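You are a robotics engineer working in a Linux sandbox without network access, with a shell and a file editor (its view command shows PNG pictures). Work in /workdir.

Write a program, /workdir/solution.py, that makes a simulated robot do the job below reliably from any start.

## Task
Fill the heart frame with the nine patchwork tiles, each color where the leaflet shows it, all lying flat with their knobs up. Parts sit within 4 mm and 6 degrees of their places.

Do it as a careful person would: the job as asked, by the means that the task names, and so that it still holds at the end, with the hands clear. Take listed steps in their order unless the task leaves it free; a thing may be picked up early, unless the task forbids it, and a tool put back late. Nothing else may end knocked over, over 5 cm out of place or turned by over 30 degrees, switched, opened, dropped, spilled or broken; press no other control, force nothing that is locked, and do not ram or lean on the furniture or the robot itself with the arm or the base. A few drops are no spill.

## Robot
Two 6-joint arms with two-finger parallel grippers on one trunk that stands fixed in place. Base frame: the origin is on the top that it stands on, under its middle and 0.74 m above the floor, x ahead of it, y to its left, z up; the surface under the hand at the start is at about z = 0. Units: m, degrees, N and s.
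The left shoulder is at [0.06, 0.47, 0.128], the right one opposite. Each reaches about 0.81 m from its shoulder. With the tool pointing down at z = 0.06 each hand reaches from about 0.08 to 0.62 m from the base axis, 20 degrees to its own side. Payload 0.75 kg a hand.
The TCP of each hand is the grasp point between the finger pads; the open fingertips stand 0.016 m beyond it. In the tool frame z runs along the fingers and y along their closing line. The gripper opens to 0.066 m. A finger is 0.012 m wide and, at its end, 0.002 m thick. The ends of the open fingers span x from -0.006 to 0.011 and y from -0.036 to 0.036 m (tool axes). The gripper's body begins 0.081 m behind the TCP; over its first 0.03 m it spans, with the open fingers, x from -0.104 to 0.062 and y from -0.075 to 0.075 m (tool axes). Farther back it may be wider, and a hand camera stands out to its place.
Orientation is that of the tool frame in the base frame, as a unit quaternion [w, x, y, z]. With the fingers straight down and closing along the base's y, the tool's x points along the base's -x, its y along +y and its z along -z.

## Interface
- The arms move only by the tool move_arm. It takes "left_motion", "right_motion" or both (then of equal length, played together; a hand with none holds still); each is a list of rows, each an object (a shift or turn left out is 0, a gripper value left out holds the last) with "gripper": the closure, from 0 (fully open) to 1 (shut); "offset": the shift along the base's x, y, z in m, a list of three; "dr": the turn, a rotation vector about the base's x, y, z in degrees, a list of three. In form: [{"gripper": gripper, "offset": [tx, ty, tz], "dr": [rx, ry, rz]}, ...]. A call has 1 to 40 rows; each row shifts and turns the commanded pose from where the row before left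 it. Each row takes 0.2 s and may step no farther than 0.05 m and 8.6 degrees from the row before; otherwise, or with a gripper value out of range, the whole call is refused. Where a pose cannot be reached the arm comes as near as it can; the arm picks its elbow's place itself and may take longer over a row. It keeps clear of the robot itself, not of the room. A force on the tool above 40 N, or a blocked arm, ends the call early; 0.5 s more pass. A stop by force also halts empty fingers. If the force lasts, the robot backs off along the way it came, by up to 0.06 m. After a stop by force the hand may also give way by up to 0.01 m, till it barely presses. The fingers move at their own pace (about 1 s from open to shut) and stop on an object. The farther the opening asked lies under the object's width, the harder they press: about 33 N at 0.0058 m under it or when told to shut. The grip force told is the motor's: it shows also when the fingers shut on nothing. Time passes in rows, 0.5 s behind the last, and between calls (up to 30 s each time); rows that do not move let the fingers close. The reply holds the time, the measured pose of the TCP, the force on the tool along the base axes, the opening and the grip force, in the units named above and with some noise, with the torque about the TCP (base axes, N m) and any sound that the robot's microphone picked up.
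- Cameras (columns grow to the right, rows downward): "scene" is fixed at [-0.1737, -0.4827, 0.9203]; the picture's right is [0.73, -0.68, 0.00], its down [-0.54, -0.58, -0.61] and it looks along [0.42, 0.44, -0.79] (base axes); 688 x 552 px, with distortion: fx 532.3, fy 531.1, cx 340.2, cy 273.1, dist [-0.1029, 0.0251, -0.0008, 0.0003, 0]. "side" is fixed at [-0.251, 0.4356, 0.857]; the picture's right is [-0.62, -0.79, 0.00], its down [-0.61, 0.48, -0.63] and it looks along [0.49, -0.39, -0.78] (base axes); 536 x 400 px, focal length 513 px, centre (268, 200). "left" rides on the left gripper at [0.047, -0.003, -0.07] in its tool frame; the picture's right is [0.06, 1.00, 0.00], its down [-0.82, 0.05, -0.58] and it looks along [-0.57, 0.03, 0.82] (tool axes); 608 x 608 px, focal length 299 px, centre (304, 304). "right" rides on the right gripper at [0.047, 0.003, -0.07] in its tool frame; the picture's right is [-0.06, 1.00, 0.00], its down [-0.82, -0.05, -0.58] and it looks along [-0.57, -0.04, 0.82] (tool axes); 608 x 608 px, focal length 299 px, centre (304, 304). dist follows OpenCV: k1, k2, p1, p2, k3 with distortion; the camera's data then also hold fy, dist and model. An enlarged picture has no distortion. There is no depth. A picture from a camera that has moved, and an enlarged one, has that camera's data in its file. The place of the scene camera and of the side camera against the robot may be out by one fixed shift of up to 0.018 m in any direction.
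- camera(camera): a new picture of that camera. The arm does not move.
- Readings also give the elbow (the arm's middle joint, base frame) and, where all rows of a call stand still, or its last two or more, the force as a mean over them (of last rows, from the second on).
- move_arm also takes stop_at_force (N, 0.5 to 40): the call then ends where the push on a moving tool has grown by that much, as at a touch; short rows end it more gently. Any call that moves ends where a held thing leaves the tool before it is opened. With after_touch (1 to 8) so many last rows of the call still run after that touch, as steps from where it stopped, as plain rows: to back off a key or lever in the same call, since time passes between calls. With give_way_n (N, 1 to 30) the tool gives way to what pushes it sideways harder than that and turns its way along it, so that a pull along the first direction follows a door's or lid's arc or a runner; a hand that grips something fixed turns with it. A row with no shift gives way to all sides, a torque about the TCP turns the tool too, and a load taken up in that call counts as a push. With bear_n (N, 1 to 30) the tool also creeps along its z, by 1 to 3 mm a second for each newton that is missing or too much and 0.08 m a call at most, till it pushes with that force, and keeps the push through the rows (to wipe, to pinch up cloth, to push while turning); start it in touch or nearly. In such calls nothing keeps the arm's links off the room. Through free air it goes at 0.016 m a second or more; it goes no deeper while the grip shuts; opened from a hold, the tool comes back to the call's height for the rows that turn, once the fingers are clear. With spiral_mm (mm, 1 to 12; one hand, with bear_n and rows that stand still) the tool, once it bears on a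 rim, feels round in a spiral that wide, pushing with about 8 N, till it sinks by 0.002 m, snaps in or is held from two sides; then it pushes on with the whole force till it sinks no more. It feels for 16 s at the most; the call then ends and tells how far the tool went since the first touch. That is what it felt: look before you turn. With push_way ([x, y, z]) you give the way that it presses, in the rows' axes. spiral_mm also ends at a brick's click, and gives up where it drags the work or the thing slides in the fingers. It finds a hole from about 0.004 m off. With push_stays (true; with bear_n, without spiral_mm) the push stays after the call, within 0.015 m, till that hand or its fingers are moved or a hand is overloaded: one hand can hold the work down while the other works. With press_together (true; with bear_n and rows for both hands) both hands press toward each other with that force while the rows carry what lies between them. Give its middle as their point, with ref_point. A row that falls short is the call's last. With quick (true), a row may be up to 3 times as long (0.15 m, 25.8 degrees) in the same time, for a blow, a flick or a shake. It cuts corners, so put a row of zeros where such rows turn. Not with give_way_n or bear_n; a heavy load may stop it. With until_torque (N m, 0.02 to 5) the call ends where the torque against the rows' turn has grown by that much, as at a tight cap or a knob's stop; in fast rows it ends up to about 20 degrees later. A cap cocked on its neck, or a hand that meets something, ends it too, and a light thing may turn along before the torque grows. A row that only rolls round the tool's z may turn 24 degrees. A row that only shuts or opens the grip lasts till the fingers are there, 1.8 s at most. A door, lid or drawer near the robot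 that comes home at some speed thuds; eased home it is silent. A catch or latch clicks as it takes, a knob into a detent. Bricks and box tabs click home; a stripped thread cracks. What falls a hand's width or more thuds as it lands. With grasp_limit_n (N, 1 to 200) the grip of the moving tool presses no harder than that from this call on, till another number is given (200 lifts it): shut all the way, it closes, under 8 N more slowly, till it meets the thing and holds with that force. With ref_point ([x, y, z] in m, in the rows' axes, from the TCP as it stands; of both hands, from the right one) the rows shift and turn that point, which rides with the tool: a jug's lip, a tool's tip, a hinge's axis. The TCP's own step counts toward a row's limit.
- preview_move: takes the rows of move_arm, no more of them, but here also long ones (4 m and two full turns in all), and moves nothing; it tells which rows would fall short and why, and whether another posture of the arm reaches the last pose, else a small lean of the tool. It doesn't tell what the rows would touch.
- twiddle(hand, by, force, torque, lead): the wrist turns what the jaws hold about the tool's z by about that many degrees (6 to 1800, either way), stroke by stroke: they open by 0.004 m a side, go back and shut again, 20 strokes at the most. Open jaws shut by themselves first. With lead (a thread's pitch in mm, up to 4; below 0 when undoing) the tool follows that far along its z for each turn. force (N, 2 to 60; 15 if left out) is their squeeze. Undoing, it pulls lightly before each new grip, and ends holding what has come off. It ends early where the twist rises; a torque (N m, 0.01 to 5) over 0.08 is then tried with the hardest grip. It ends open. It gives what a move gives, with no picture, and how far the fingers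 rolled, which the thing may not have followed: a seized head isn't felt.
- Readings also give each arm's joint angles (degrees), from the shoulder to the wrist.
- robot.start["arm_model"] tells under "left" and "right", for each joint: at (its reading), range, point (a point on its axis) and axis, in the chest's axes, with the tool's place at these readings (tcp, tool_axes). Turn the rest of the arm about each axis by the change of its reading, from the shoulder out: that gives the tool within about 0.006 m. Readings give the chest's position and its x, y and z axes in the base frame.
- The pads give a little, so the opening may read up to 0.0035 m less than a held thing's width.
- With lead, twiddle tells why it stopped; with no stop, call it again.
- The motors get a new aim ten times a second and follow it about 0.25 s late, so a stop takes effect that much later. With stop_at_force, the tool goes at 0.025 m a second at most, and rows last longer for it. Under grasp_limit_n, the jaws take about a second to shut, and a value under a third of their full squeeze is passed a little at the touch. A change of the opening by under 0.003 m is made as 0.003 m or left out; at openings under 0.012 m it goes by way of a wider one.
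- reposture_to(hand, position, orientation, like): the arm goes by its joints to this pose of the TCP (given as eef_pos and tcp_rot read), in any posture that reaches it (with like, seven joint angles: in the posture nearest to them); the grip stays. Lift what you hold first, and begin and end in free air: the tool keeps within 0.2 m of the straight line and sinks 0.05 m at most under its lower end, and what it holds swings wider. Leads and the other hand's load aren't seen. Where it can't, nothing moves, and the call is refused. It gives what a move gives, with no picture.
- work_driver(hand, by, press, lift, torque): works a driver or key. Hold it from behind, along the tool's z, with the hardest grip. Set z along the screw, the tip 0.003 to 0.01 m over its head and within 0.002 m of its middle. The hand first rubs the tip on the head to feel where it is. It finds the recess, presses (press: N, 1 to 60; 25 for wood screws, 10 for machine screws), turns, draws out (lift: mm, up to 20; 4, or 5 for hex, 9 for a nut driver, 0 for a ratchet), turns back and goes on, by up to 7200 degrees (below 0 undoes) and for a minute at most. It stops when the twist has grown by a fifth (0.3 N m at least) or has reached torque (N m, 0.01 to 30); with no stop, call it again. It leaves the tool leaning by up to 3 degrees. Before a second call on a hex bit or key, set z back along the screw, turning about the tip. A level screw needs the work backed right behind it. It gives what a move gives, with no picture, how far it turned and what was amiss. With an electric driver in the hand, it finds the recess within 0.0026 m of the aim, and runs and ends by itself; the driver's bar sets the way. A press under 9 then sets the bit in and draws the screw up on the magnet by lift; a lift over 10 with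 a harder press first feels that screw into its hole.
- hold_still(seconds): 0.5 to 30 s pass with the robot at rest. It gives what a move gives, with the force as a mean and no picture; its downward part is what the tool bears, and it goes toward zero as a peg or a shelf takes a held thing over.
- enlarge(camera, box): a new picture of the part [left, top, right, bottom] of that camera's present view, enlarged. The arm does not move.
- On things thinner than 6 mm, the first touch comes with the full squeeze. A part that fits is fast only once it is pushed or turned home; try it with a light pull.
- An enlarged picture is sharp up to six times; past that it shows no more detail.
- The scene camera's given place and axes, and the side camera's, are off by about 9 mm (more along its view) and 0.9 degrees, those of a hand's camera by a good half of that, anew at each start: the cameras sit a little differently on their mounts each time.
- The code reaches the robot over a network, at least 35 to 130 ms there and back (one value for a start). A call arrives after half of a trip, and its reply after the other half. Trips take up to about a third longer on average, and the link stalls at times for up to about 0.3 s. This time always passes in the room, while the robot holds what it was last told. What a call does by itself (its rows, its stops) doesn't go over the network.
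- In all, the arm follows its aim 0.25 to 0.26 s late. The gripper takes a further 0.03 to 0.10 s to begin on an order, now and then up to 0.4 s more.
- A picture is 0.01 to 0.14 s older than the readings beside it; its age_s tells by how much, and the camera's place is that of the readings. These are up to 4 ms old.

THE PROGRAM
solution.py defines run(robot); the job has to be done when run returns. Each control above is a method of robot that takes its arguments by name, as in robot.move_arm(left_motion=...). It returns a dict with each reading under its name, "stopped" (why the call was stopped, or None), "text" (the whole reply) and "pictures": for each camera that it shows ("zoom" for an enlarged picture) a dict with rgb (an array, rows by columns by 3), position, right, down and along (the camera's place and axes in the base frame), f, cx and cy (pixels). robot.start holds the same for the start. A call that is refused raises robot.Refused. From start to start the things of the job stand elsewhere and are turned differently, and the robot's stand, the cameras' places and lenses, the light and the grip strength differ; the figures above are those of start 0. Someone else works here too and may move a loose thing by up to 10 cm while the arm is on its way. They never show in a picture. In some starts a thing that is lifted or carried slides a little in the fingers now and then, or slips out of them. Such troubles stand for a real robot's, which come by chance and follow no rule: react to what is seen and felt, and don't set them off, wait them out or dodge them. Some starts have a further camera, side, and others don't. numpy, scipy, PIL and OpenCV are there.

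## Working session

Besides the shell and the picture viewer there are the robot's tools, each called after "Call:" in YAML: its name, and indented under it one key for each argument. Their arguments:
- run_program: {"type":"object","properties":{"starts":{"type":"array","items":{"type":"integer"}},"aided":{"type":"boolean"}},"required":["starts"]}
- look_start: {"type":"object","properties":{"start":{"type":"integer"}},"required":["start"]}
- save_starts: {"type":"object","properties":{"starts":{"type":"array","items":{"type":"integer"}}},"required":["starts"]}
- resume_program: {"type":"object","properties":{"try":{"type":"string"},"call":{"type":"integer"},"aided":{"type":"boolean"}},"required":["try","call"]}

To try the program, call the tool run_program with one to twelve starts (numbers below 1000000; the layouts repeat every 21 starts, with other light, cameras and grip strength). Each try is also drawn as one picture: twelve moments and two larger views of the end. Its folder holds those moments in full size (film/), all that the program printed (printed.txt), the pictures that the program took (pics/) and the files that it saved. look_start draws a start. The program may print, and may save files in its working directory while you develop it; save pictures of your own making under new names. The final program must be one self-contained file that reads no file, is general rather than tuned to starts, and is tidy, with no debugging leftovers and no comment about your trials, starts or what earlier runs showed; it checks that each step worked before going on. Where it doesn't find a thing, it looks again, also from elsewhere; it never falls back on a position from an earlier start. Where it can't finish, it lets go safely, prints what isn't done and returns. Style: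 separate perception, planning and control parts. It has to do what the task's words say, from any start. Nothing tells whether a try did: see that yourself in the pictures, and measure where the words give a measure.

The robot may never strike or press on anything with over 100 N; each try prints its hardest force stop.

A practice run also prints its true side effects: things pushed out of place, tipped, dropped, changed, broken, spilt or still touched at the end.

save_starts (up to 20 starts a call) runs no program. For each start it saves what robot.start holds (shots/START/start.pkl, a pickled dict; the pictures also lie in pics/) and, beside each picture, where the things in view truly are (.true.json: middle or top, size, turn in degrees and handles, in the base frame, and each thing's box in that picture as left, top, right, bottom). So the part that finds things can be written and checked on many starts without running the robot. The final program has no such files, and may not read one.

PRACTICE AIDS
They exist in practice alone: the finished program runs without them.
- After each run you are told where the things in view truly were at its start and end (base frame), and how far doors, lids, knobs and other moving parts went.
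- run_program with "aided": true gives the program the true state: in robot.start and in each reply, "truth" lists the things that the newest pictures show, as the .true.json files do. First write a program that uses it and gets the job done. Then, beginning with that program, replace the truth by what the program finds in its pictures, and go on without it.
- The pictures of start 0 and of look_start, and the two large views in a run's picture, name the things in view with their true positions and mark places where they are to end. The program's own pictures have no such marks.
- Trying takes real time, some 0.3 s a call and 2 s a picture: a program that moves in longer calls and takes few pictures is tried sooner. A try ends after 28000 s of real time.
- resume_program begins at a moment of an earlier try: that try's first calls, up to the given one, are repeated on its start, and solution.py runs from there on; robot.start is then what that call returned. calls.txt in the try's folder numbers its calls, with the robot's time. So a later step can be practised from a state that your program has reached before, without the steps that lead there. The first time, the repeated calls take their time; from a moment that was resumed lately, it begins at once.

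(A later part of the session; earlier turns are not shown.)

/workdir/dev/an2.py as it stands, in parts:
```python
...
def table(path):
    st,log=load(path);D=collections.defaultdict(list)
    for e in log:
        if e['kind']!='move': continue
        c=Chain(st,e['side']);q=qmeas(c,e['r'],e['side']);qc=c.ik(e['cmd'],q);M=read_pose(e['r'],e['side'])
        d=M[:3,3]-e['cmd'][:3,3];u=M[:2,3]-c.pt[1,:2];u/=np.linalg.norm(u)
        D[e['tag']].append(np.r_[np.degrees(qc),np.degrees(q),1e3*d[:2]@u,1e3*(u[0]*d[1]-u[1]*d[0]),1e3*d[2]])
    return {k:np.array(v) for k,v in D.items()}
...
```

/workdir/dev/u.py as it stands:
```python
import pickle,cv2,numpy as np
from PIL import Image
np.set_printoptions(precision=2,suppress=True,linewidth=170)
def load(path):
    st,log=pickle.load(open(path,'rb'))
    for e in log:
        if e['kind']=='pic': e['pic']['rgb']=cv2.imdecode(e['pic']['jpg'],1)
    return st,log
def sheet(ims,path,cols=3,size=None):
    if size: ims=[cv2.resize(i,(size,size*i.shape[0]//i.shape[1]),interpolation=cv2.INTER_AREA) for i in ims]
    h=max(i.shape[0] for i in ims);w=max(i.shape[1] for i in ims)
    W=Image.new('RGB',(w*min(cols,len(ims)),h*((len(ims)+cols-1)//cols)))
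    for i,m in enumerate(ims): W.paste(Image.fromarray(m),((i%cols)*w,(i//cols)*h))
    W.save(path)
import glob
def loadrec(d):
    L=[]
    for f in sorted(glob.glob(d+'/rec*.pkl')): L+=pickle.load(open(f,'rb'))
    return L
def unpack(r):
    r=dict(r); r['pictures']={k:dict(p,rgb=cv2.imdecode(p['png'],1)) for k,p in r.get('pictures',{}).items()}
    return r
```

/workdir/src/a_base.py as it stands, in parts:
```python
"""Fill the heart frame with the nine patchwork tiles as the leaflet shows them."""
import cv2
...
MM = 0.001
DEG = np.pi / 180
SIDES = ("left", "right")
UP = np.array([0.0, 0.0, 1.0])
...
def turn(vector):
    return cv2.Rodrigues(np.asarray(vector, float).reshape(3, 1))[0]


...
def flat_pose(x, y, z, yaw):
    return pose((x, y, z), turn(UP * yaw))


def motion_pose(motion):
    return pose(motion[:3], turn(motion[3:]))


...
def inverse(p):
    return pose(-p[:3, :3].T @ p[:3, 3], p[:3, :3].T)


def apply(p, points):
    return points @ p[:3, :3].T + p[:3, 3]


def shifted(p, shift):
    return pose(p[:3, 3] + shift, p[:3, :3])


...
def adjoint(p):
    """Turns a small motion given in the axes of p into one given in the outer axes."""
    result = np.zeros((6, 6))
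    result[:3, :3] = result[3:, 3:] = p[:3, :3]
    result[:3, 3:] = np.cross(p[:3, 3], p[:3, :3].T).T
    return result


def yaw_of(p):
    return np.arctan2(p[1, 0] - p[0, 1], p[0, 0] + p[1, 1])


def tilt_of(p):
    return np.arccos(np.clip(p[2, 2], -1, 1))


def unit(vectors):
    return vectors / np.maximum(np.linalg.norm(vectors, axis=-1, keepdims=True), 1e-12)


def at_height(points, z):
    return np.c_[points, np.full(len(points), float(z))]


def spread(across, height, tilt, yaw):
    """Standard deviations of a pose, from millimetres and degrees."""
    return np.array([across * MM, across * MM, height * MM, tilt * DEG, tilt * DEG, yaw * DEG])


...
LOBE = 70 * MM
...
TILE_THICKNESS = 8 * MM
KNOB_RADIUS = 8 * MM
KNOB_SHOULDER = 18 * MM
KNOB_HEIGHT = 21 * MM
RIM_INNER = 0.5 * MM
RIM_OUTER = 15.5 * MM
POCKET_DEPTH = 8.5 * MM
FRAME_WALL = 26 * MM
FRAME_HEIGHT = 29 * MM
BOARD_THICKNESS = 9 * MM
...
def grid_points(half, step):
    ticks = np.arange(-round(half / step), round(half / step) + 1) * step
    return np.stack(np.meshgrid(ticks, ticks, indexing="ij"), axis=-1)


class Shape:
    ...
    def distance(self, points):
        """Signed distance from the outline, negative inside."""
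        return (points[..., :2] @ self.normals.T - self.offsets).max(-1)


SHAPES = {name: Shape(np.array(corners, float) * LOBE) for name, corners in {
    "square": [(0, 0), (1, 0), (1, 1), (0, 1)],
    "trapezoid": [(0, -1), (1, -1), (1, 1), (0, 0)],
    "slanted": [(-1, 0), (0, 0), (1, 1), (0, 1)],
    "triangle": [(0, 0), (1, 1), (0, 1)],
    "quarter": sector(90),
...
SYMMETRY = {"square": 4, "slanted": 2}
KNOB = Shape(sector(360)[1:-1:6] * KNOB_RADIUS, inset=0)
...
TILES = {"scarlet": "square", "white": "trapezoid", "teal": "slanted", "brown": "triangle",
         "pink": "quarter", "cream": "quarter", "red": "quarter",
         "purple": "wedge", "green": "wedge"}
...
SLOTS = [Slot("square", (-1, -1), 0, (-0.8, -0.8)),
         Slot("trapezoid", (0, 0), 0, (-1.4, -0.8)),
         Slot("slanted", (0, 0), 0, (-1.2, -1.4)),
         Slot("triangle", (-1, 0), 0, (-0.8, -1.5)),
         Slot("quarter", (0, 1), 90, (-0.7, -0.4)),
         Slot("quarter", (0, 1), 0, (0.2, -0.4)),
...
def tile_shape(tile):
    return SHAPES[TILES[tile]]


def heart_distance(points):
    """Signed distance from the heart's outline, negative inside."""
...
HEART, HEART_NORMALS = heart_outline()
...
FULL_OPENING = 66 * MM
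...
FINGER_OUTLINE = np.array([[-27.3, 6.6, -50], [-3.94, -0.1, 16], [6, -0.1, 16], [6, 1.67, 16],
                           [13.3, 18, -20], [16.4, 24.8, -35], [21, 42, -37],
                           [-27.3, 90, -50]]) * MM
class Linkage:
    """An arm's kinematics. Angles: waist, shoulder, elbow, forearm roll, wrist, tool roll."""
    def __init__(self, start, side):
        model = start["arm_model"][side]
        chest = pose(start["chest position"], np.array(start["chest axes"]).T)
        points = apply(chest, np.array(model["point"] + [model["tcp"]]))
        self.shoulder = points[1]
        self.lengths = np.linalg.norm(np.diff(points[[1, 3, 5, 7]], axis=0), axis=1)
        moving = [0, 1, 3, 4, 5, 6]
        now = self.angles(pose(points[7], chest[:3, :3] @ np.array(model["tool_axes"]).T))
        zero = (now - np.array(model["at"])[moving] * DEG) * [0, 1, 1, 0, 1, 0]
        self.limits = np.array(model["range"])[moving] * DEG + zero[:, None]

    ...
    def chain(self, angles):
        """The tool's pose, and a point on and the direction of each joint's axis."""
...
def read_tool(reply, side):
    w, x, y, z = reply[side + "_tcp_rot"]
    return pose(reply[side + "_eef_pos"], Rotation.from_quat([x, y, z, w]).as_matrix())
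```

View /workdir/tmp/a.png

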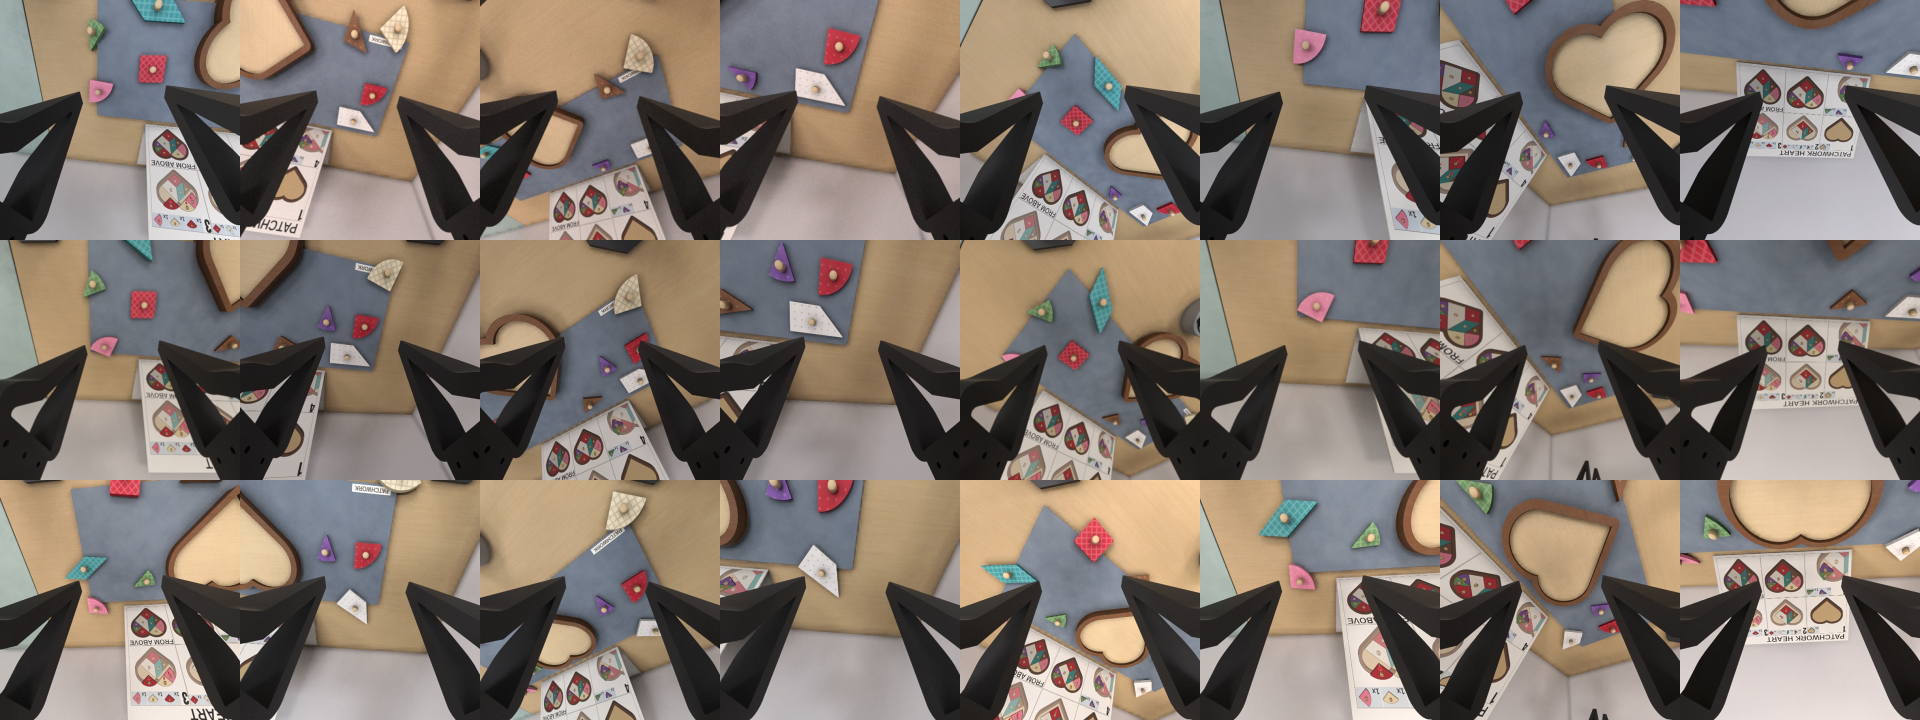

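```bash
cd /workdir; cat > src/b_vision.py <<'E'


# ======================================================================================
# Perception 1: pictures, and fitting a known outline to their edges
# ======================================================================================

def camera_pose(data):
    axes = np.array([data["right"], data["down"], data["along"]]).T
    return pose(data["position"], Rotation.from_matrix(axes).as_matrix())


def chroma(rgb):
    """Red and blue against green, free of brightness."""
    return (rgb[..., [0, 2]] - rgb[..., [1]]) / (rgb.sum(-1, keepdims=True) + 6)


class Picture:
    """A hand camera's picture, whole or enlarged."""

    def __init__(self, data, side, opening):
        self.side = side
        self.opening = opening
        self.camera = camera_pose(data)
        self.rgb = cv2.GaussianBlur(np.asarray(data["rgb"], np.float32), (0, 0), 0.6)
        self.size = np.array(self.rgb.shape[1::-1])
        self.focal = data["f"]
        self.centre = np.array([data["cx"], data["cy"]]) - 0.5
        self.covered = np.zeros(self.rgb.shape[:2], np.uint8)

    def project(self, points):
        return self.focal * points[..., :2] / np.maximum(points[..., 2:], MM) + self.centre

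    def colours(self, pixels, method=cv2.INTER_LINEAR):
        grid = np.float32(pixels).reshape(len(pixels), -1, 2)
        values = cv2.remap(self.rgb, grid, None, method, borderMode=cv2.BORDER_REPLICATE)
        return np.maximum(values, 0).reshape(pixels.shape[:-1] + (3,))

    def shows(self, pixels):
        """Which pixels lie in the picture and are not covered by the fingers."""
        inside = ((pixels > 3) & (pixels < self.size - 4)).all(-1)
        index = np.clip(pixels, 0, self.size - 1).astype(int)
        return inside & (self.covered[index[..., 1], index[..., 0]] == 0)

    def cover_fingers(self, tool_view):
        for outline in finger_outlines(self.opening):
            polygon = np.int32(np.round(self.project(apply(tool_view, outline))))
            cv2.fillPoly(self.covered, [polygon], 1)
            cv2.polylines(self.covered, [polygon], True, 1, 11)


class Edges:
    """Samples along a model's edges. Inward points to the face whose colour is known;
    on_face tells if that face borders the edge; doubt is added uncertainty in pixels."""

    def __init__(self):
        self.table = np.zeros((0, 12))

    def add(self, points, along, inward, on_face=True, main=False, doubt=0.0):
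        rows = np.zeros((len(points), 12))
        rows[:, :3], rows[:, 3:6], rows[:, 6:9] = points, along, inward
        rows[:, 9], rows[:, 10], rows[:, 11] = on_face, main, doubt
        self.table = np.vstack([self.table, rows])

    def add_wall(self, outline, normals, depth, eye, focal):
        """The upper edge of an upright wall, and its foot where the eye sees the wall."""
        top, outward = at_height(outline, 0), at_height(normals, 0)
        along = np.cross(UP, outward)
        sight = eye - top
        width = focal * depth * (sight * outward).sum(1) / (sight**2).sum(1)
        wide = width > 3.5
        self.add(top, along, -outward, main=True, doubt=np.where(wide, 0, width.clip(0) / 2))
        self.add(top[wide] - depth * UP, along[wide], UP, on_face=False)

    def keep(self, chosen):
        self.table = self.table[chosen]

    points = property(lambda self: self.table[:, :3])
    along = property(lambda self: self.table[:, 3:6])
    inward = property(lambda self: self.table[:, 6:9])
    on_face = property(lambda self: self.table[:, 9] > 0)
    main = property(lambda self: self.table[:, 10] > 0)
    doubt = property(lambda self: self.table[:, 11])


class TileModel:
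    def __init__(self, shape):
        self.shape = shape
        self.face = at_height(shape.face, 0)

    def edges(self, eye, focal):
        edges = Edges()
        edges.add_wall(self.shape.edge, self.shape.edge_normals, TILE_THICKNESS, eye, focal)
        angles = np.arange(0, 360, 15) * DEG
        radial = np.c_[np.cos(angles), np.sin(angles), 0 * angles]
        facing = (radial @ eye - KNOB_RADIUS) / max(eye[2], MM)
        for chosen, height in ((facing > 0.1, 0), ((facing < 0) & (facing > -0.9), KNOB_SHOULDER)):
            ring = radial[chosen]
            edges.add(ring * KNOB_RADIUS + height * UP, np.cross(UP, ring), ring,
                      doubt=0.4 * MM * focal / np.linalg.norm(eye))
        return edges


class FrameModel:
    face = np.vstack([at_height(HEART + HEART_NORMALS * d * MM, 0) for d in (5, 11)])

    @staticmethod
    def edges(eye, focal):
        edges = Edges()
        edges.add_wall(HEART + HEART_NORMALS * RIM_INNER, -HEART_NORMALS, POCKET_DEPTH, eye, focal)
        outer = HEART + HEART_NORMALS * RIM_OUTER
        real = heart_distance(outer) > RIM_OUTER - 0.01 * MM
        edges.add_wall(outer[real], HEART_NORMALS[real], FRAME_WALL, eye, focal)
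        return edges


def finger_outlines(opening):
    return [(FINGER_OUTLINE + [0, opening / 2, 0]) * [1, sign, 1] for sign in (1, -1)]


class FingersModel:
    def __init__(self, opening):
        self.outlines = finger_outlines(opening)
        self.face = np.vstack([np.linspace(0.7 * o[4] + 0.3 * o[1], 0.7 * o[0] + 0.3 * o[1], 24)[4:-4]
                               for o in self.outlines])

    def edges(self, eye, focal):
        edges = Edges()
        for outline, sign in zip(self.outlines, (1, -1)):
            for first, count, inward in ((0, 24, sign), (1, 8, sign), (3, 24, -sign)):
                a, b = outline[first], outline[first + 1]
                edges.add(np.linspace(a, b, count + 2)[1:-1], unit(b - a), [0, inward, 0], main=True)
        return edges


class Fit:
    """A pose correction with its information, the share of the outline that was in view,
    the share of that which lay on an edge, and the colour of the face."""

    def __init__(self, motion=None, information=None, seen=0.0, match=0.0, colour=None):
        self.motion, self.information = motion, information
        self.seen, self.match, self.colour = seen, match, colour


def edge_candidates(picture, pixels, normals, reach, on_face, face_colours):
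    """For each sample the best few edges along its normal: offsets in pixels and scores."""
    steps = np.arange(-reach - 3, reach + 3.25, 0.5)
    line = pixels[:, None] + steps[None, :, None] * normals[:, None]
    sideways = (normals[:, ::-1] * [1, -1])[:, None]
    profile = np.mean([picture.colours(line + k * sideways, cv2.INTER_CUBIC)
                       for k in (-2, -1, 0, 1, 2)], axis=0)
    slope = np.linalg.norm(np.gradient(profile, 0.5, axis=1), axis=2)
    contrast = slope / (profile.mean(2) + 25)

    inner = np.roll(profile, -5, axis=1)
    face_chroma = chroma(face_colours)
    scatter = np.linalg.inv(2 * np.cov(face_chroma.T) + 0.02**2 * np.eye(2))
    off_colour = chroma(inner) - np.median(face_chroma, axis=0)
    unlike = np.einsum("nsi,ij,nsj->ns", off_colour, scatter, off_colour)
    darker = np.log((np.median(face_colours.mean(1)) + 15) / (inner.mean(2) + 15))
    unlike = np.where(on_face[:, None], unlike + (darker / 0.25)**2,
                      unlike / 6 + (np.minimum(darker, 0) / 0.25)**2)
    score = contrast / (contrast + 0.05) * (0.3 + 0.7 / (1 + (unlike / 6)**2))
    score *= (slope >= maximum_filter1d(slope, 3, axis=1)) & (contrast > 0.018)
    score[:, np.abs(steps) > reach] = 0

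    best = np.argsort(-score, axis=1)[:, :6].clip(1, len(steps) - 2)
    low, mid, high = (np.take_along_axis(slope, best + k, 1) for k in (-1, 0, 1))
    fine = np.clip(0.25 * (low - high) / np.minimum(low - 2 * mid + high, -1e-6), -0.25, 0.25)
    return steps[best] + fine, np.take_along_axis(score, best, 1)


def best_alignment(jacobian, offsets, scores, noise, doubt, prior, starts, widths):
    """Pulls each start onto the edge candidates while the tolerance narrows; keeps the best."""
    motions = starts
    for width in widths:
        miss = offsets[None] - (motions @ jacobian.T)[:, :, None]
        support = scores * np.exp(-0.5 * miss**2 / (width**2 + doubt[:, None]**2))
        chosen = offsets[np.arange(len(offsets)), support.argmax(2)]
        support = support.max(2)
        weighted = (support / (noise**2 + width**2))[:, :, None] * jacobian
        information = weighted.transpose(0, 2, 1) @ jacobian
        pull = (weighted * chosen[:, :, None]).sum(1)
        motions = np.linalg.solve(information + prior, pull[:, :, None])[:, :, 0]
    best = np.argmax(0.4 * support.sum(1) - 0.5 * ((motions @ prior) * motions).sum(1))
    return motions[best], information[best], support[best]


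def fit_outline(picture, model, view, covariance, hidden=None):
    """Fits a model to the picture's edges. View is its expected pose in camera axes,
    covariance the uncertainty of that, hidden(view, points) tells what other things cover."""
    random = np.random.default_rng(0)
    prior, root = np.linalg.inv(covariance), np.linalg.cholesky(covariance)
    motion = np.zeros(6)
    for widest, tries in ((60, 96), (14, 32), (5, 8), (3, 1)):
        now = view @ motion_pose(motion)

        def visible(points):
            shown = picture.shows(picture.project(apply(now, points)))
            return shown & ~hidden(now, points) if hidden and shown.any() else shown

        edges = model.edges(inverse(now)[:3, 3], picture.focal)
        whole = edges.main.sum()
        edges.keep(visible(edges.points))
        face = model.face[visible(model.face)]
        if edges.main.sum() < 10 or len(face) < 8:
            return Fit()
        face_colours = picture.colours(picture.project(apply(now, face)))
        pixels = picture.project(apply(now, edges.points))

        def flow(direction):
            return (picture.project(apply(now, edges.points + 1e-5 * direction)) - pixels) / 1e-5

        normals = unit(flow(edges.along))[:, ::-1] * [1, -1]
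        normals *= np.where((flow(edges.inward) * normals).sum(1) < 0, -1, 1)[:, None]
        shift = np.stack([(flow(axis) * normals).sum(1) for axis in np.eye(3)], axis=1)
        jacobian = np.c_[shift, np.cross(edges.points, shift)]
        unsure = np.percentile(np.linalg.norm(jacobian @ root, axis=1), 80)
        reach = round(np.clip(3.5 * unsure + 2, 3, widest))
        offsets, scores = edge_candidates(picture, pixels, normals, reach, edges.on_face, face_colours)
        scatter = random.normal(size=(tries, 6)) @ root.T * min(1.3, reach / (2.5 * unsure))
        scatter[0] = 0
        noise = np.sqrt(1 + (0.25 * MM * np.linalg.norm(shift, axis=1))**2 + (3 * edges.doubt)**2)
        motion, information, support = best_alignment(
            jacobian, offsets + (jacobian @ motion)[:, None], scores, noise, edges.doubt, prior,
            motion + scatter, np.r_[np.geomspace(max(reach / 6, 1), 0.7, 8), 0.7])
    return Fit(motion, information, edges.main.sum() / whole, np.mean(support[edges.main] > 0.15),
               np.median(face_colours, axis=0))


def pierces(shape, low, high, points, eye):
    """Which sight lines from points to the eye pass through an upright prism."""
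    normals = np.vstack([at_height(shape.normals, 0), UP, -UP])
    room = np.r_[shape.offsets, high, -low] - points @ normals.T
    speed = (eye - points) @ normals.T
    crossing = room / np.where(np.abs(speed) < 1e-9, 1e-9, speed)
    enter = np.where(speed < 0, crossing, 0).max(1)
    leave = np.where(speed < 0, 1, crossing).min(1)
    return leave > np.maximum(enter, 0) + 0.01


def behind_rim(points, eye):
    """Which points, in frame axes, the frame's wall hides from the eye."""
    share = -points[:, 2:] / np.maximum(eye[2] - points[:, 2:], MM)
    at_rim = heart_distance(points + share * (eye - points))
    inside = heart_distance(points) < RIM_OUTER / 2
    return (points[:, 2] < -3 * MM) & np.where(inside, at_rim > RIM_INNER, at_rim < RIM_OUTER)


# ======================================================================================
# Perception 2: finding things by colour and shape in a view from above
# ======================================================================================

BOARD_COLOUR = np.array([85.0, 95.0, 108.0])
# Chroma and log brightness against the board, and how far the chroma may stray.
PALETTE = {
    "scarlet": (0.44, 0.04, 0.15, 0.07), "red": (0.49, 0.04, -0.2, 0.06),
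    "pink": (0.16, 0.05, 0.45, 0.03), "purple": (0.13, 0.23, 0.05, 0.04),
    "green": (-0.12, -0.15, 0.05, 0.04), "teal": (-0.2, 0.0, 0.1, 0.04),
    "brown": (0.17, -0.09, -0.15, 0.025), "cream": (0.022, -0.06, 0.6, 0.014),
    "white": (0.005, 0.0, 0.7, 0.014), "board": (-0.035, 0.045, 0.0, 0.014),
    "table": (0.069, -0.102, 0.25, 0.014), "floor": (0.05, -0.085, 0.5, 0.014),
    "dark": (0.0, 0.0, -0.9, 0.04),
}
TWINS = {"scarlet": "red", "red": "scarlet"}
WORK_AREA = np.array([[0.0, -0.6], [0.7, 0.6]])
CELL = 2.5 * MM


def colour_misfit(rgb, name):
    """How many standard deviations white-balanced colours lie from a palette colour."""
    red, blue, brightness, stray = PALETTE[name]
    lighter = np.log((rgb.mean(-1) + 2) / BOARD_COLOUR.mean()) - brightness
    return np.sqrt(((chroma(rgb) - [red, blue])**2).sum(-1) / stray**2 + (lighter / 0.25)**2)


def colour_shares(rgb):
    """How likely each palette colour is, for white-balanced colours."""
    odds = {name: (1 + colour_misfit(rgb, name)**2 / 8)**-5 / PALETTE[name][3] for name in PALETTE}
    total = sum(odds.values()) + 0.01
    return {name: value / total for name, value in odds.items()}


class TopView:
    """A picture laid onto a level plane."""

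    def __init__(self, picture, camera, height):
        xs, ys = (np.arange(low, high, CELL) for low, high in WORK_AREA.T)
        points = np.stack(np.meshgrid(xs, ys, [height], indexing="ij"), axis=-1)[:, :, 0]
        pixels = picture.project(apply(inverse(camera), points))
        steep = unit(camera[:3, 3] - points)[..., 2] > np.cos(52 * DEG)
        valid = picture.shows(pixels) & steep
        left, top, wide, tall = cv2.boundingRect(np.uint8(valid))
        crop = np.s_[top:top + max(tall, 2), left:left + max(wide, 2)]
        self.points, self.valid = points[crop], valid[crop]
        self.rgb = picture.colours(pixels[crop])
        self.shares = {}

    def board_colour(self):
        """The board is the bluest of the large surfaces. None if too little of it shows."""
        rgb = self.rgb[self.valid]
        if len(rgb) < 2000:
            return None
        tint = chroma(rgb)
        blueness = np.where(np.abs(tint.sum(1)) < 0.07, tint[:, 1] - tint[:, 0], -1)
        counts, bounds = np.histogram(blueness, np.arange(-0.02, 0.22, 0.005))
        usual = bounds[uniform_filter1d(counts.astype(float), 5).argmax()]
        board = rgb[np.abs(blueness - usual) < 0.02]
        return np.median(board, axis=0) if len(board) > 0.15 * len(rgb) else None

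    def classify(self, balance):
        self.shares = colour_shares(self.rgb * balance)

    def candidates(self, colour, distance, radius, angles, count=3):
        """Best places for a figure of that colour, given by its signed distance function."""
        share = self.shares[colour] + self.shares.get(TWINS.get(colour), 0)
        if (share[self.valid] > 0.5).sum() < 80:
            return []
        share = np.float32(np.where(self.valid, share, 0.2))
        grid = grid_points(radius + 8 * MM, CELL)
        best, best_angle = np.zeros_like(share), np.zeros_like(share)
        for angle in angles:
            away = distance(grid @ turn(UP * angle)[:2, :2])
            inside, around = away < 0, (away > MM) & (away < 8 * MM)
            kernel = np.float32(inside / inside.sum() - around / around.sum())
            score = cv2.filter2D(share, -1, kernel, borderType=cv2.BORDER_CONSTANT)
            best_angle[score > best] = angle
            best = np.maximum(best, score)
        found = []
        while len(found) < count and best.max() > 0.3:
            peak = np.unravel_index(best.argmax(), best.shape)
            found.append(flat_pose(*self.points[peak], float(best_angle[peak])))
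            best[np.linalg.norm(self.points - self.points[peak], axis=-1) < 25 * MM] = 0
        return found


# ======================================================================================
# Perception 3: what is believed about the arms' errors and the things' poses
# ======================================================================================

FRAME = "frame"
LEAFLET = "leaflet"


class Belief:
    """A Kalman filter. An arm's errors: its stand, its joints' zeros and their sag under
    weight, a rest that changes with posture, and its camera's seat. A thing's pose is kept
    relative to what carries it: the room (None), the frame or a hand."""

    STAND, ZERO, SAG, REST, SEAT = (slice(k, k + 6) for k in range(0, 30, 6))
    REST_SPREAD = spread(0.8, 0.8, 0.2, 0.2)
    ARM_SPREAD = np.r_[spread(2, 2, 0.3, 0.3), np.full(6, 1.5 * DEG), np.full(6, 0.3 * DEG),
                       REST_SPREAD, spread(5, 5, 0.5, 0.5)]

    def __init__(self, start, linkages):
        self.linkages = linkages
        self.read = {side: read_tool(start, side) for side in SIDES}
        self.seats = {side: inverse(self.read[side]) @ camera_pose(start["pictures"][side])
                      for side in SIDES}
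        self.errors = {side: np.zeros(30) for side in SIDES}
        self.carrier, self.local = {}, {}
        things = [FRAME, LEAFLET, *TILES]
        self.block = {side: slice(30 * k, 30 * k + 30) for k, side in enumerate(SIDES)}
        self.block.update({name: slice(60 + 6 * k, 66 + 6 * k) for k, name in enumerate(things)})
        self.covariance = np.diag(np.r_[self.ARM_SPREAD, self.ARM_SPREAD, np.ones(6 * len(things))]**2)

    def knows(self, name):
        return name in self.local

    def _true_tool(self, side, read):
        """The tool's true pose for a reading, and its change with the arm's errors."""
        linkage, error = self.linkages[side], self.errors[side]
        angles = linkage.angles(read)
        exact, points, axes = linkage.chain(angles)
        masses = np.array([points[2], points[4], (points[4] + points[5]) / 2])
        levers = np.cross(masses[None] - points[:, None], -UP)
        load = 8 * np.einsum("jmk,jk,jm->j", levers, axes, np.arange(6)[:, None] < [2, 3, 5])
        bent, points, axes = linkage.chain(angles + error[self.ZERO] + error[self.SAG] * load)
        shoulder = pose(linkage.shoulder)
        tool = (shoulder @ motion_pose(error[self.STAND]) @ inverse(shoulder)
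                @ bent @ inverse(exact) @ read @ motion_pose(error[self.REST]))
        joints = np.c_[np.cross(points, axes), axes].T
        return tool, np.c_[adjoint(shoulder), joints, joints * load, adjoint(tool), np.zeros((6, 6))]

    def _chain(self, name):
        """A hand's or thing's pose in the room, and its change with the filter's state."""
        if name is None:
            return np.eye(4), np.zeros((6, len(self.covariance)))
        outer, change = self._chain(self.carrier.get(name))
        if name in SIDES:
            whole, change[:, self.block[name]] = self._true_tool(name, self.read[name])
        else:
            whole = outer @ self.local[name]
            change[:, self.block[name]] = adjoint(whole)
        return whole, change

    def pose(self, name, within=None):
        return inverse(self._chain(within)[0]) @ self._chain(name)[0]

    def seat(self, side):
        return self.seats[side] @ motion_pose(self.errors[side][self.SEAT])

    def camera(self, side):
        return self.pose(side) @ self.seat(side)

    def reading_for(self, side, tool):
        """What the arm will read when its tool truly has that pose."""
        read = tool
        for _ in range(4):
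            read = read @ inverse(self._true_tool(side, read)[0]) @ tool
        return read

    def note_reading(self, side, read):
        linkage = self.linkages[side]
        travel = np.linalg.norm(linkage.angles(read) - linkage.angles(self.read[side]))
        kept = np.exp(-travel / (60 * DEG) - 0.002)
        rest = np.arange(len(self.covariance))[self.block[side]][self.REST]
        self.errors[side][self.REST] *= kept
        self.covariance[rest] *= kept
        self.covariance[:, rest] *= kept
        self.covariance[rest, rest] += (1 - kept**2) * self.REST_SPREAD**2
        self.read[side] = read

    def view(self, side, name):
        """A thing's pose in a camera's axes, and its change with the filter's state."""
        tool, camera_change = self._chain(side)
        camera = tool @ self.seat(side)
        camera_change[:, self.block[side]][:, self.SEAT] = adjoint(camera)
        thing, change = self._chain(name)
        return inverse(camera) @ thing, adjoint(inverse(thing)) @ (change - camera_change)

    def uncertainty(self, change):
        return change @ self.covariance @ change.T + np.diag(spread(0.03, 0.03, 0.02, 0.02)**2)

    def absorb(self, change, motion, information):
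        """Takes in a view's fitted correction, which already weighs the view's uncertainty."""
        expected = self.uncertainty(change)
        prior = np.linalg.inv(expected)
        gain = self.covariance @ change.T @ prior
        step = gain @ motion
        self.covariance -= gain @ (expected - np.linalg.inv(prior + information)) @ gain.T
        self.covariance = (self.covariance + self.covariance.T) / 2
        for side in SIDES:
            self.errors[side] += step[self.block[side]]
        for name in self.local:
            self.local[name] = self.local[name] @ motion_pose(step[self.block[name]])

    def introduce(self, name, local, deviation, carrier=None):
        block = self.block[name]
        self.carrier[name], self.local[name] = carrier, local
        self.covariance[block] = 0
        self.covariance[:, block] = 0
        self.loosen(name, deviation)

    def loosen(self, name, deviation):
        block = self.block[name]
        self.covariance[block, block] += np.diag(deviation**2)

    def hand_over(self, name, carrier):
        """Lets another carrier take the thing along from where it is."""
        thing, change = self._chain(name)
        outer, outer_change = self._chain(carrier)
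        mapping = np.eye(len(self.covariance))
        mapping[self.block[name]] = adjoint(inverse(thing)) @ (change - outer_change)
        self.covariance = mapping @ self.covariance @ mapping.T
        self.carrier[name], self.local[name] = carrier, inverse(outer) @ thing

    def forget(self, name):
        for rider in self.riders(name):
            self.forget(rider)
        self.local.pop(name, None)
        self.carrier.pop(name, None)

    def riders(self, carrier):
        return [name for name in TILES if self.knows(name) and self.carrier[name] == carrier]

    def snapshot(self):
        errors = {side: error.copy() for side, error in self.errors.items()}
        return errors, dict(self.carrier), dict(self.local), self.covariance.copy()

    def restore(self, snapshot):
        self.errors, self.carrier, self.local, self.covariance = snapshot
E
cat > src/c_eyes.py <<'E'


# ======================================================================================
# Perception 4: keeping the belief in step with the pictures
# ======================================================================================

MODELS = {FRAME: FrameModel(), **{tile: TileModel(tile_shape(tile)) for tile in TILES}}


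class Eyes:
    def __init__(self, belief):
        self.belief = belief
        self.balance = {}

    def accept(self, data, side, opening):
        """Makes a picture ready for use; the fingers in it show how the camera is seated."""
        belief = self.belief
        picture = Picture(data, side, opening)
        belief.note_reading(side, picture.camera @ inverse(belief.seats[side]))
        if opening > FULL_OPENING - MM:
            view, change = belief.view(side, side)
            fit = fit_outline(picture, FingersModel(FULL_OPENING), view, belief.uncertainty(change))
            self.last=fit #DEV
            if fit.seen > 0.7 and fit.match > 0.8:
                belief.absorb(change, fit.motion, fit.information / 4)
        picture.cover_fingers(inverse(belief.seat(side)))
        return picture

    def _hider(self, side, name):
        """A test for which points of a thing other things, or its own knob, hide."""
        belief = self.belief
        camera = belief.camera(side)
        others = {other: inverse(belief.pose(other)) @ camera
                  for other in [FRAME, *TILES] if other != name and belief.knows(other)}

        def hidden(view, points):
            result = np.zeros(len(points), bool)
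            if name in TILES:
                beside = np.linalg.norm(points[:, :2], axis=1) > KNOB_RADIUS + MM
                result |= beside & pierces(KNOB, 0, KNOB_HEIGHT, points, inverse(view)[:3, 3])
            for other, into in others.items():
                local, eye = apply(into @ view, points), into[:3, 3]
                if other == FRAME:
                    result |= behind_rim(local, eye)
                elif np.linalg.norm(local, axis=1).min() < 0.2:
                    result |= pierces(tile_shape(other), -TILE_THICKNESS, 0, local, eye)
                    result |= pierces(KNOB, 0, KNOB_HEIGHT, local, eye)
            return result

        return hidden

    def track(self, picture, name, least_seen=0.12, least_match=0.7):
        """Refines a known thing's pose. True if it is there, False if it is not, and None
        if the picture shows too little of its place."""
        view, change = self.belief.view(picture.side, name)
        fit = fit_outline(picture, MODELS[name], view, self.belief.uncertainty(change),
                          self._hider(picture.side, name))
        self.last=fit; fit.maha=0 if fit.motion is None else np.sqrt(fit.motion@np.linalg.solve(self.belief.uncertainty(change),fit.motion)); picture.__dict__.setdefault('fits',[]).append((name,fit,view)) #DEV
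        if fit.seen < least_seen:
            return None
        if fit.match < least_match or not self._colour_agrees(picture.side, name, fit.colour):
            return False
        self.belief.absorb(change, fit.motion, fit.information)
        return True

    def _colour_agrees(self, side, name, colour):
        if side not in self.balance:
            return True
        return colour_misfit(colour * self.balance[side], name if name in TILES else "brown") < 5

    def top_view(self, picture, height):
        """The picture as seen from above, sorted by colour; None before the board was seen."""
        top = TopView(picture, self.belief.camera(picture.side), height)
        if picture.side not in self.balance:
            board = top.board_colour()
            if board is None:
                return None
            self.balance[picture.side] = BOARD_COLOUR / board
        top.classify(self.balance[picture.side])
        return top

    def _confirm(self, picture, name, guess, deviation, least_seen):
        """Believes a thing to be at a guessed pose if its whole outline fits there."""
        belief = self.belief
        before = belief.snapshot()
        belief.introduce(name, guess, deviation)
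        view, change = belief.view(picture.side, name)
        sight = unit(inverse(view)[:3, 3])
        information = np.zeros((6, 6))
        information[:3, :3] = (np.eye(3) - np.outer(sight, sight)) / (3 * MM)**2
        belief.absorb(change, np.zeros(6), information)
        if self.track(picture, name, least_seen, least_match=0.82):
            return True
        belief.restore(before)
        return False

    def find_frame(self, picture):
        def rim(points):
            return np.abs(heart_distance(points) - RIM_OUTER / 2) - RIM_OUTER / 2

        top = self.top_view(picture, BOARD_THICKNESS + FRAME_HEIGHT)
        guesses = top.candidates("brown", rim, 2 * LOBE + RIM_OUTER,
                                 np.arange(0, 360, 5) * DEG) if top else []
        return any(self._confirm(picture, FRAME, guess, spread(40, 3, 1.5, 4), 0.5)
                   for guess in guesses)

    def find_tiles(self, picture, tiles):
        """Searches the picture for these tiles; returns those that it found."""
        top = self.top_view(picture, BOARD_THICKNESS + TILE_THICKNESS) if tiles else None
        found = []
        for tile in tiles if top else []:
            shape = tile_shape(tile)
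            angles = np.arange(0, 360 / SYMMETRY.get(TILES[tile], 1), 7.5) * DEG
            guesses = top.candidates(tile, shape.distance, shape.radius, angles)
            if any(self._confirm(picture, tile, self._on_support(picture.side, guess),
                                 spread(40, 5, 9, 6), 0.75) for guess in guesses):
                found.append(tile)
        return found

    def _on_support(self, side, guess):
        """Raises a guess along its line of sight if that line meets the frame."""
        if not self.belief.knows(FRAME):
            return guess
        frame = self.belief.pose(FRAME)
        sight = self.belief.camera(side)[:3, 3] - guess[:3, 3]
        raised = shifted(guess, sight * (frame[2, 3] + 4 * MM - guess[2, 3]) / sight[2])
        return raised if heart_distance(apply(inverse(frame), raised[:3, 3])) < RIM_OUTER else guess
E
cat > dev/lib.py <<'E'
import glob,sys,time
sys.path.insert(0,'/workdir/dev')
from u import loadrec,unpack,sheet
for _f in sorted(glob.glob('/workdir/src/*.py')): exec(compile(open(_f).read(),_f,'exec'))
def dbg(*a): print(*a)
DEFAULT=['scarlet','white','teal','brown','pink','cream','red','purple','green']
def truth_list(things):
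    """(kind,size) -> pose of tile top / frame rim assuming flat"""
    out=[]
    for t in things:
        n=t['name'];c=np.array(t['centre']);H=flat_pose(*c,t['yaw']*DEG);A=flat_pose(0,0,0,45*DEG)
        if n=='heart frame': out.append((FRAME,H@pose((0,-0.10925+0.07*2**.5,0.0145))@A,t))
        elif 'tile' in n:
            kind=n.split()[0]
            for s,name in zip(SLOTS,DEFAULT):
                if s.kind!=kind: continue
                P=apply(A@s.pose,at_height(SHAPES[kind].core,0))[:,:2];size=P.max(0)-P.min(0)+0.002
                if abs(size-t['size'][:2]).max()>0.005: continue
                T=H@pose(np.r_[-(P.max(0)+P.min(0))/2,-0.006])@A@s.pose
                out.append((name,T,t))
    return out
def truth_err(name,T,things):
    best=None
    for n,P,t in truth_list(things):
        if n==name:
            per=360/SYMMETRY.get(TILES.get(name),1)
            e=np.r_[(T[:3,3]-P[:3,3])*1e3,(yaw_of(inverse(P)@T)/DEG+per/2)%per-per/2,tilt_of(T)/DEG-t['tilt']]
            if best is None or np.abs(e).sum()<np.abs(best).sum(): best=e
    return best
def overlay(p,good_only=False):
    im=np.uint8(p.rgb.clip(0,255)).copy()
    cs,_=cv2.findContours(p.covered,cv2.RETR_EXTERNAL,cv2.CHAIN_APPROX_SIMPLE);cv2.drawContours(im,cs,-1,(0,100,255),1)
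    for name,fit,view in getattr(p,'fits',[]):
        if fit.motion is None or (good_only and fit.match<0.7): continue
        now=view@motion_pose(fit.motion);e=MODELS[name].edges(inverse(now)[:3,3],p.focal)
        uv=p.project(apply(now,e.points));col=(0,255,0) if fit.match>0.7 else (255,0,255)
        for u in uv[p.shows(uv)]: im[int(round(u[1])),int(round(u[0]))]=col
        u=np.clip(uv.mean(0),20,540).astype(int);cv2.putText(im,'%s %.2f'%(name[:3],fit.match),(int(u[0]),int(u[1])),0,0.4,col,1)
    return im
E
cat > dev/t_survey.py <<'E'
from lib import *
import collections
COL=collections.defaultdict(list)
starts=[int(a) for a in sys.argv[1:]] or (1,2,3,4,6,8,10,11,12,13,15,18)
for s in starts:
    L=loadrec(f'../runs/006_start{s}');st=unpack(L[0][2]);t0=time.time()
    B=Belief(st,{k:Linkage(st,k) for k in SIDES});E=Eyes(B);things=[t for n,k,r in L for t in r.get('truth',[])]
    pics=[];line=[]
    for n,k,r in L:
        if n!='camera': continue
        side=k['camera'];p=E.accept(unpack(r)['pictures'][side],side,0.066);pics.append(p);msg='' if E.last.match>0.9 and E.last.seen>0.7 else 'FING%.2f/%.2f '%(E.last.match,E.last.seen)
        for name in [FRAME,*TILES]:
            if B.knows(name):
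                ok=E.track(p,name,0.4)
                if ok is False: msg+='!%s(%.2f) '%(name,E.last.match)
                if ok and E.last.maha>4: msg+='%s:m%.1f '%(name,E.last.maha)
        if not B.knows(FRAME) and E.find_frame(p): msg+='+frame '
        msg+=' '.join('+'+t[:3] for t in E.find_tiles(p,[t for t in TILES if not B.knows(t)]))
        for name,fit,v in getattr(p,'fits',[]):
            if fit.match>0.9 and fit.seen>0.5 and side in E.balance:
                c=fit.colour*E.balance[side];COL[name].append(np.r_[chroma(c),np.log(c.mean()/BOARD_COLOUR.mean())])
        b=TopView(p,B.camera(side),0.009).board_colour()
        if b is not None and side in E.balance: c=b*E.balance[side];COL['board'].append(np.r_[chroma(c),np.log(c.mean()/BOARD_COLOUR.mean())])
        line.append(msg)
    print(s,'|'.join(line),'MISSING',[t for t in [FRAME,*TILES] if not B.knows(t)],'%.0fs'%(time.time()-t0))
    errs=np.array([truth_err(n,B.pose(n),things) for n in B.local if n!=LEAFLET]);print('   mean',errs.mean(0),'max',abs(errs).max(0))
    if len(starts)==1:
        sheet([overlay(p) for p in pics[:3]+pics[4:7]],'../tmp/a.png')
        for k in SIDES: print(B.errors[k][6:18]/DEG)
np.set_printoptions(precision=3)
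for k,v in COL.items(): print(k,len(v),np.median(v,0),np.std(v,0))
E
cd dev; python3 t_survey.py
```

```text
1 +frame +sca +pin +red +gre|+whi +bro +cre +pur|||+tea||| MISSING [] 6s
   mean [  1.37 -59.07   0.07  13.22   0.92] max [ 16.09 580.65   1.78 133.83   3.34]
2 +sca +tea +pin +red +gre|+whi +bro|!scarlet(0.76) !pink(0.93) !red(0.76) !green(0.80) +cre +pur|!purple(0.62) |!purple(0.69) ||+frame | MISSING [] 7s
   mean [ -0.05 -67.94   0.03  -6.22   0.15] max [ 66.03 547.16   5.44 157.04   3.77]
3 FING0.65/1.00 +sca +red +gre|+whi +cre +pur|+bro||FING0.62/0.98 +tea|+pin|+frame | MISSING [] 7s
   mean [  5.77 -49.78  -1.19  -6.74   0.83] max [ 55.06 531.08   3.51  68.18   2.04]
4 +sca +tea +pin +red|+bro +pur +gre|!green(0.69) +frame +cre|+whi|!white(0.58) !green(0.15) ||!green(0.29) |!green(0.36)  MISSING [] 7s
   mean [ 11.66 -67.08  -0.05  -9.81   1.21] max [144.47 538.48   8.16  86.34   9.85]
6 +sca +pin +red|+whi +bro +cre|!scarlet(0.86) +pur||+tea||+frame | MISSING ['green'] 7s
   mean [ -8.61 -62.17  -1.37 -20.59   1.93] max [ 66.2  536.38   5.28 178.08  12.35]
8 +sca +tea +bro +pin +red +gre|+whi +cre +pur|||||+frame | MISSING [] 6s
   mean [  1.93 -87.09   0.04 -12.97   0.94] max [ 37.95 575.01  14.7  134.39   2.73]
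10 +sca +pin +red +gre|+whi +bro +cre +pur|cream:m4.7 ||+tea||+frame | MISSING [] 7s
   mean [  1.1  -57.39  -0.47 -10.49   0.93] max [ 27.77 602.14   6.57 101.4    1.96]
11 +sca +bro +pin +red +gre|+whi +cre +pur|!pink(0.51) ||+tea||FING0.84/1.00 +frame | MISSING [] 6s
   mean [ -8.92 -54.06  -1.26  -8.25   0.7 ] max [ 68.01 536.58   4.2   85.75   1.52]
12 +tea +pin +gre|+whi +red +pur|+bro +cre||!brown(0.47) +frame +sca||!brown(0.32) | MISSING [] 8s
   mean [18.18 17.73  1.76 -4.7  -1.57] max [165.3  176.92   3.63  49.54  10.21]
13 +sca +whi +pin +gre|+bro +cre +red|!white(0.59) |+pur|!white(0.89) +frame +tea|!white(0.47) ||!white(0.56)  MISSING [] 7s
   mean [ 12.77 -53.01   0.67  12.4    1.76] max [136.49 547.88   5.27 122.19  13.1 ]
15 +sca +whi|+red +pur|+bro +cre||+frame +tea +gre|!white(0.37) +pin|!red(0.64) | MISSING [] 8s
   mean [ 21.38 -37.79   0.7    0.43   3.39] max [244.28 434.02   7.88   2.49  29.27]
18 +sca +pin +red +gre|+whi +pur|+bro +cre||!white(0.60) ||white:m4.4 +frame | MISSING ['teal'] 7s
   mean [  1.74 -61.18   0.5   12.91   0.33] max [ 39.87 539.46   3.45 114.78   3.31]
frame 30 [ 0.121 -0.079 -0.427] [0.004 0.004 0.067]
scarlet 34 [ 0.33   0.044 -0.145] [0.023 0.002 0.081]
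teal 19 [-0.173  0.019  0.077] [0.005 0.002 0.067]
pink 27 [0.148 0.058 0.301] [0.035 0.004 0.11 ]
red 30 [ 0.358  0.044 -0.206] [0.043 0.003 0.101]
green 38 [-0.107 -0.118 -0.033] [0.008 0.008 0.08 ]
board 95 [-0.034  0.044 -0.001] [0.001 0.001 0.071]
white 43 [-0.004  0.004  0.531] [0.001 0.002 0.099]
brown 23 [ 0.115 -0.071 -0.249] [0.009 0.009 0.106]
cream 21 [ 0.01  -0.041  0.459] [0.002 0.002 0.086]
purple 41 [ 0.092  0.196 -0.042] [0.005 0.008 0.112]
```

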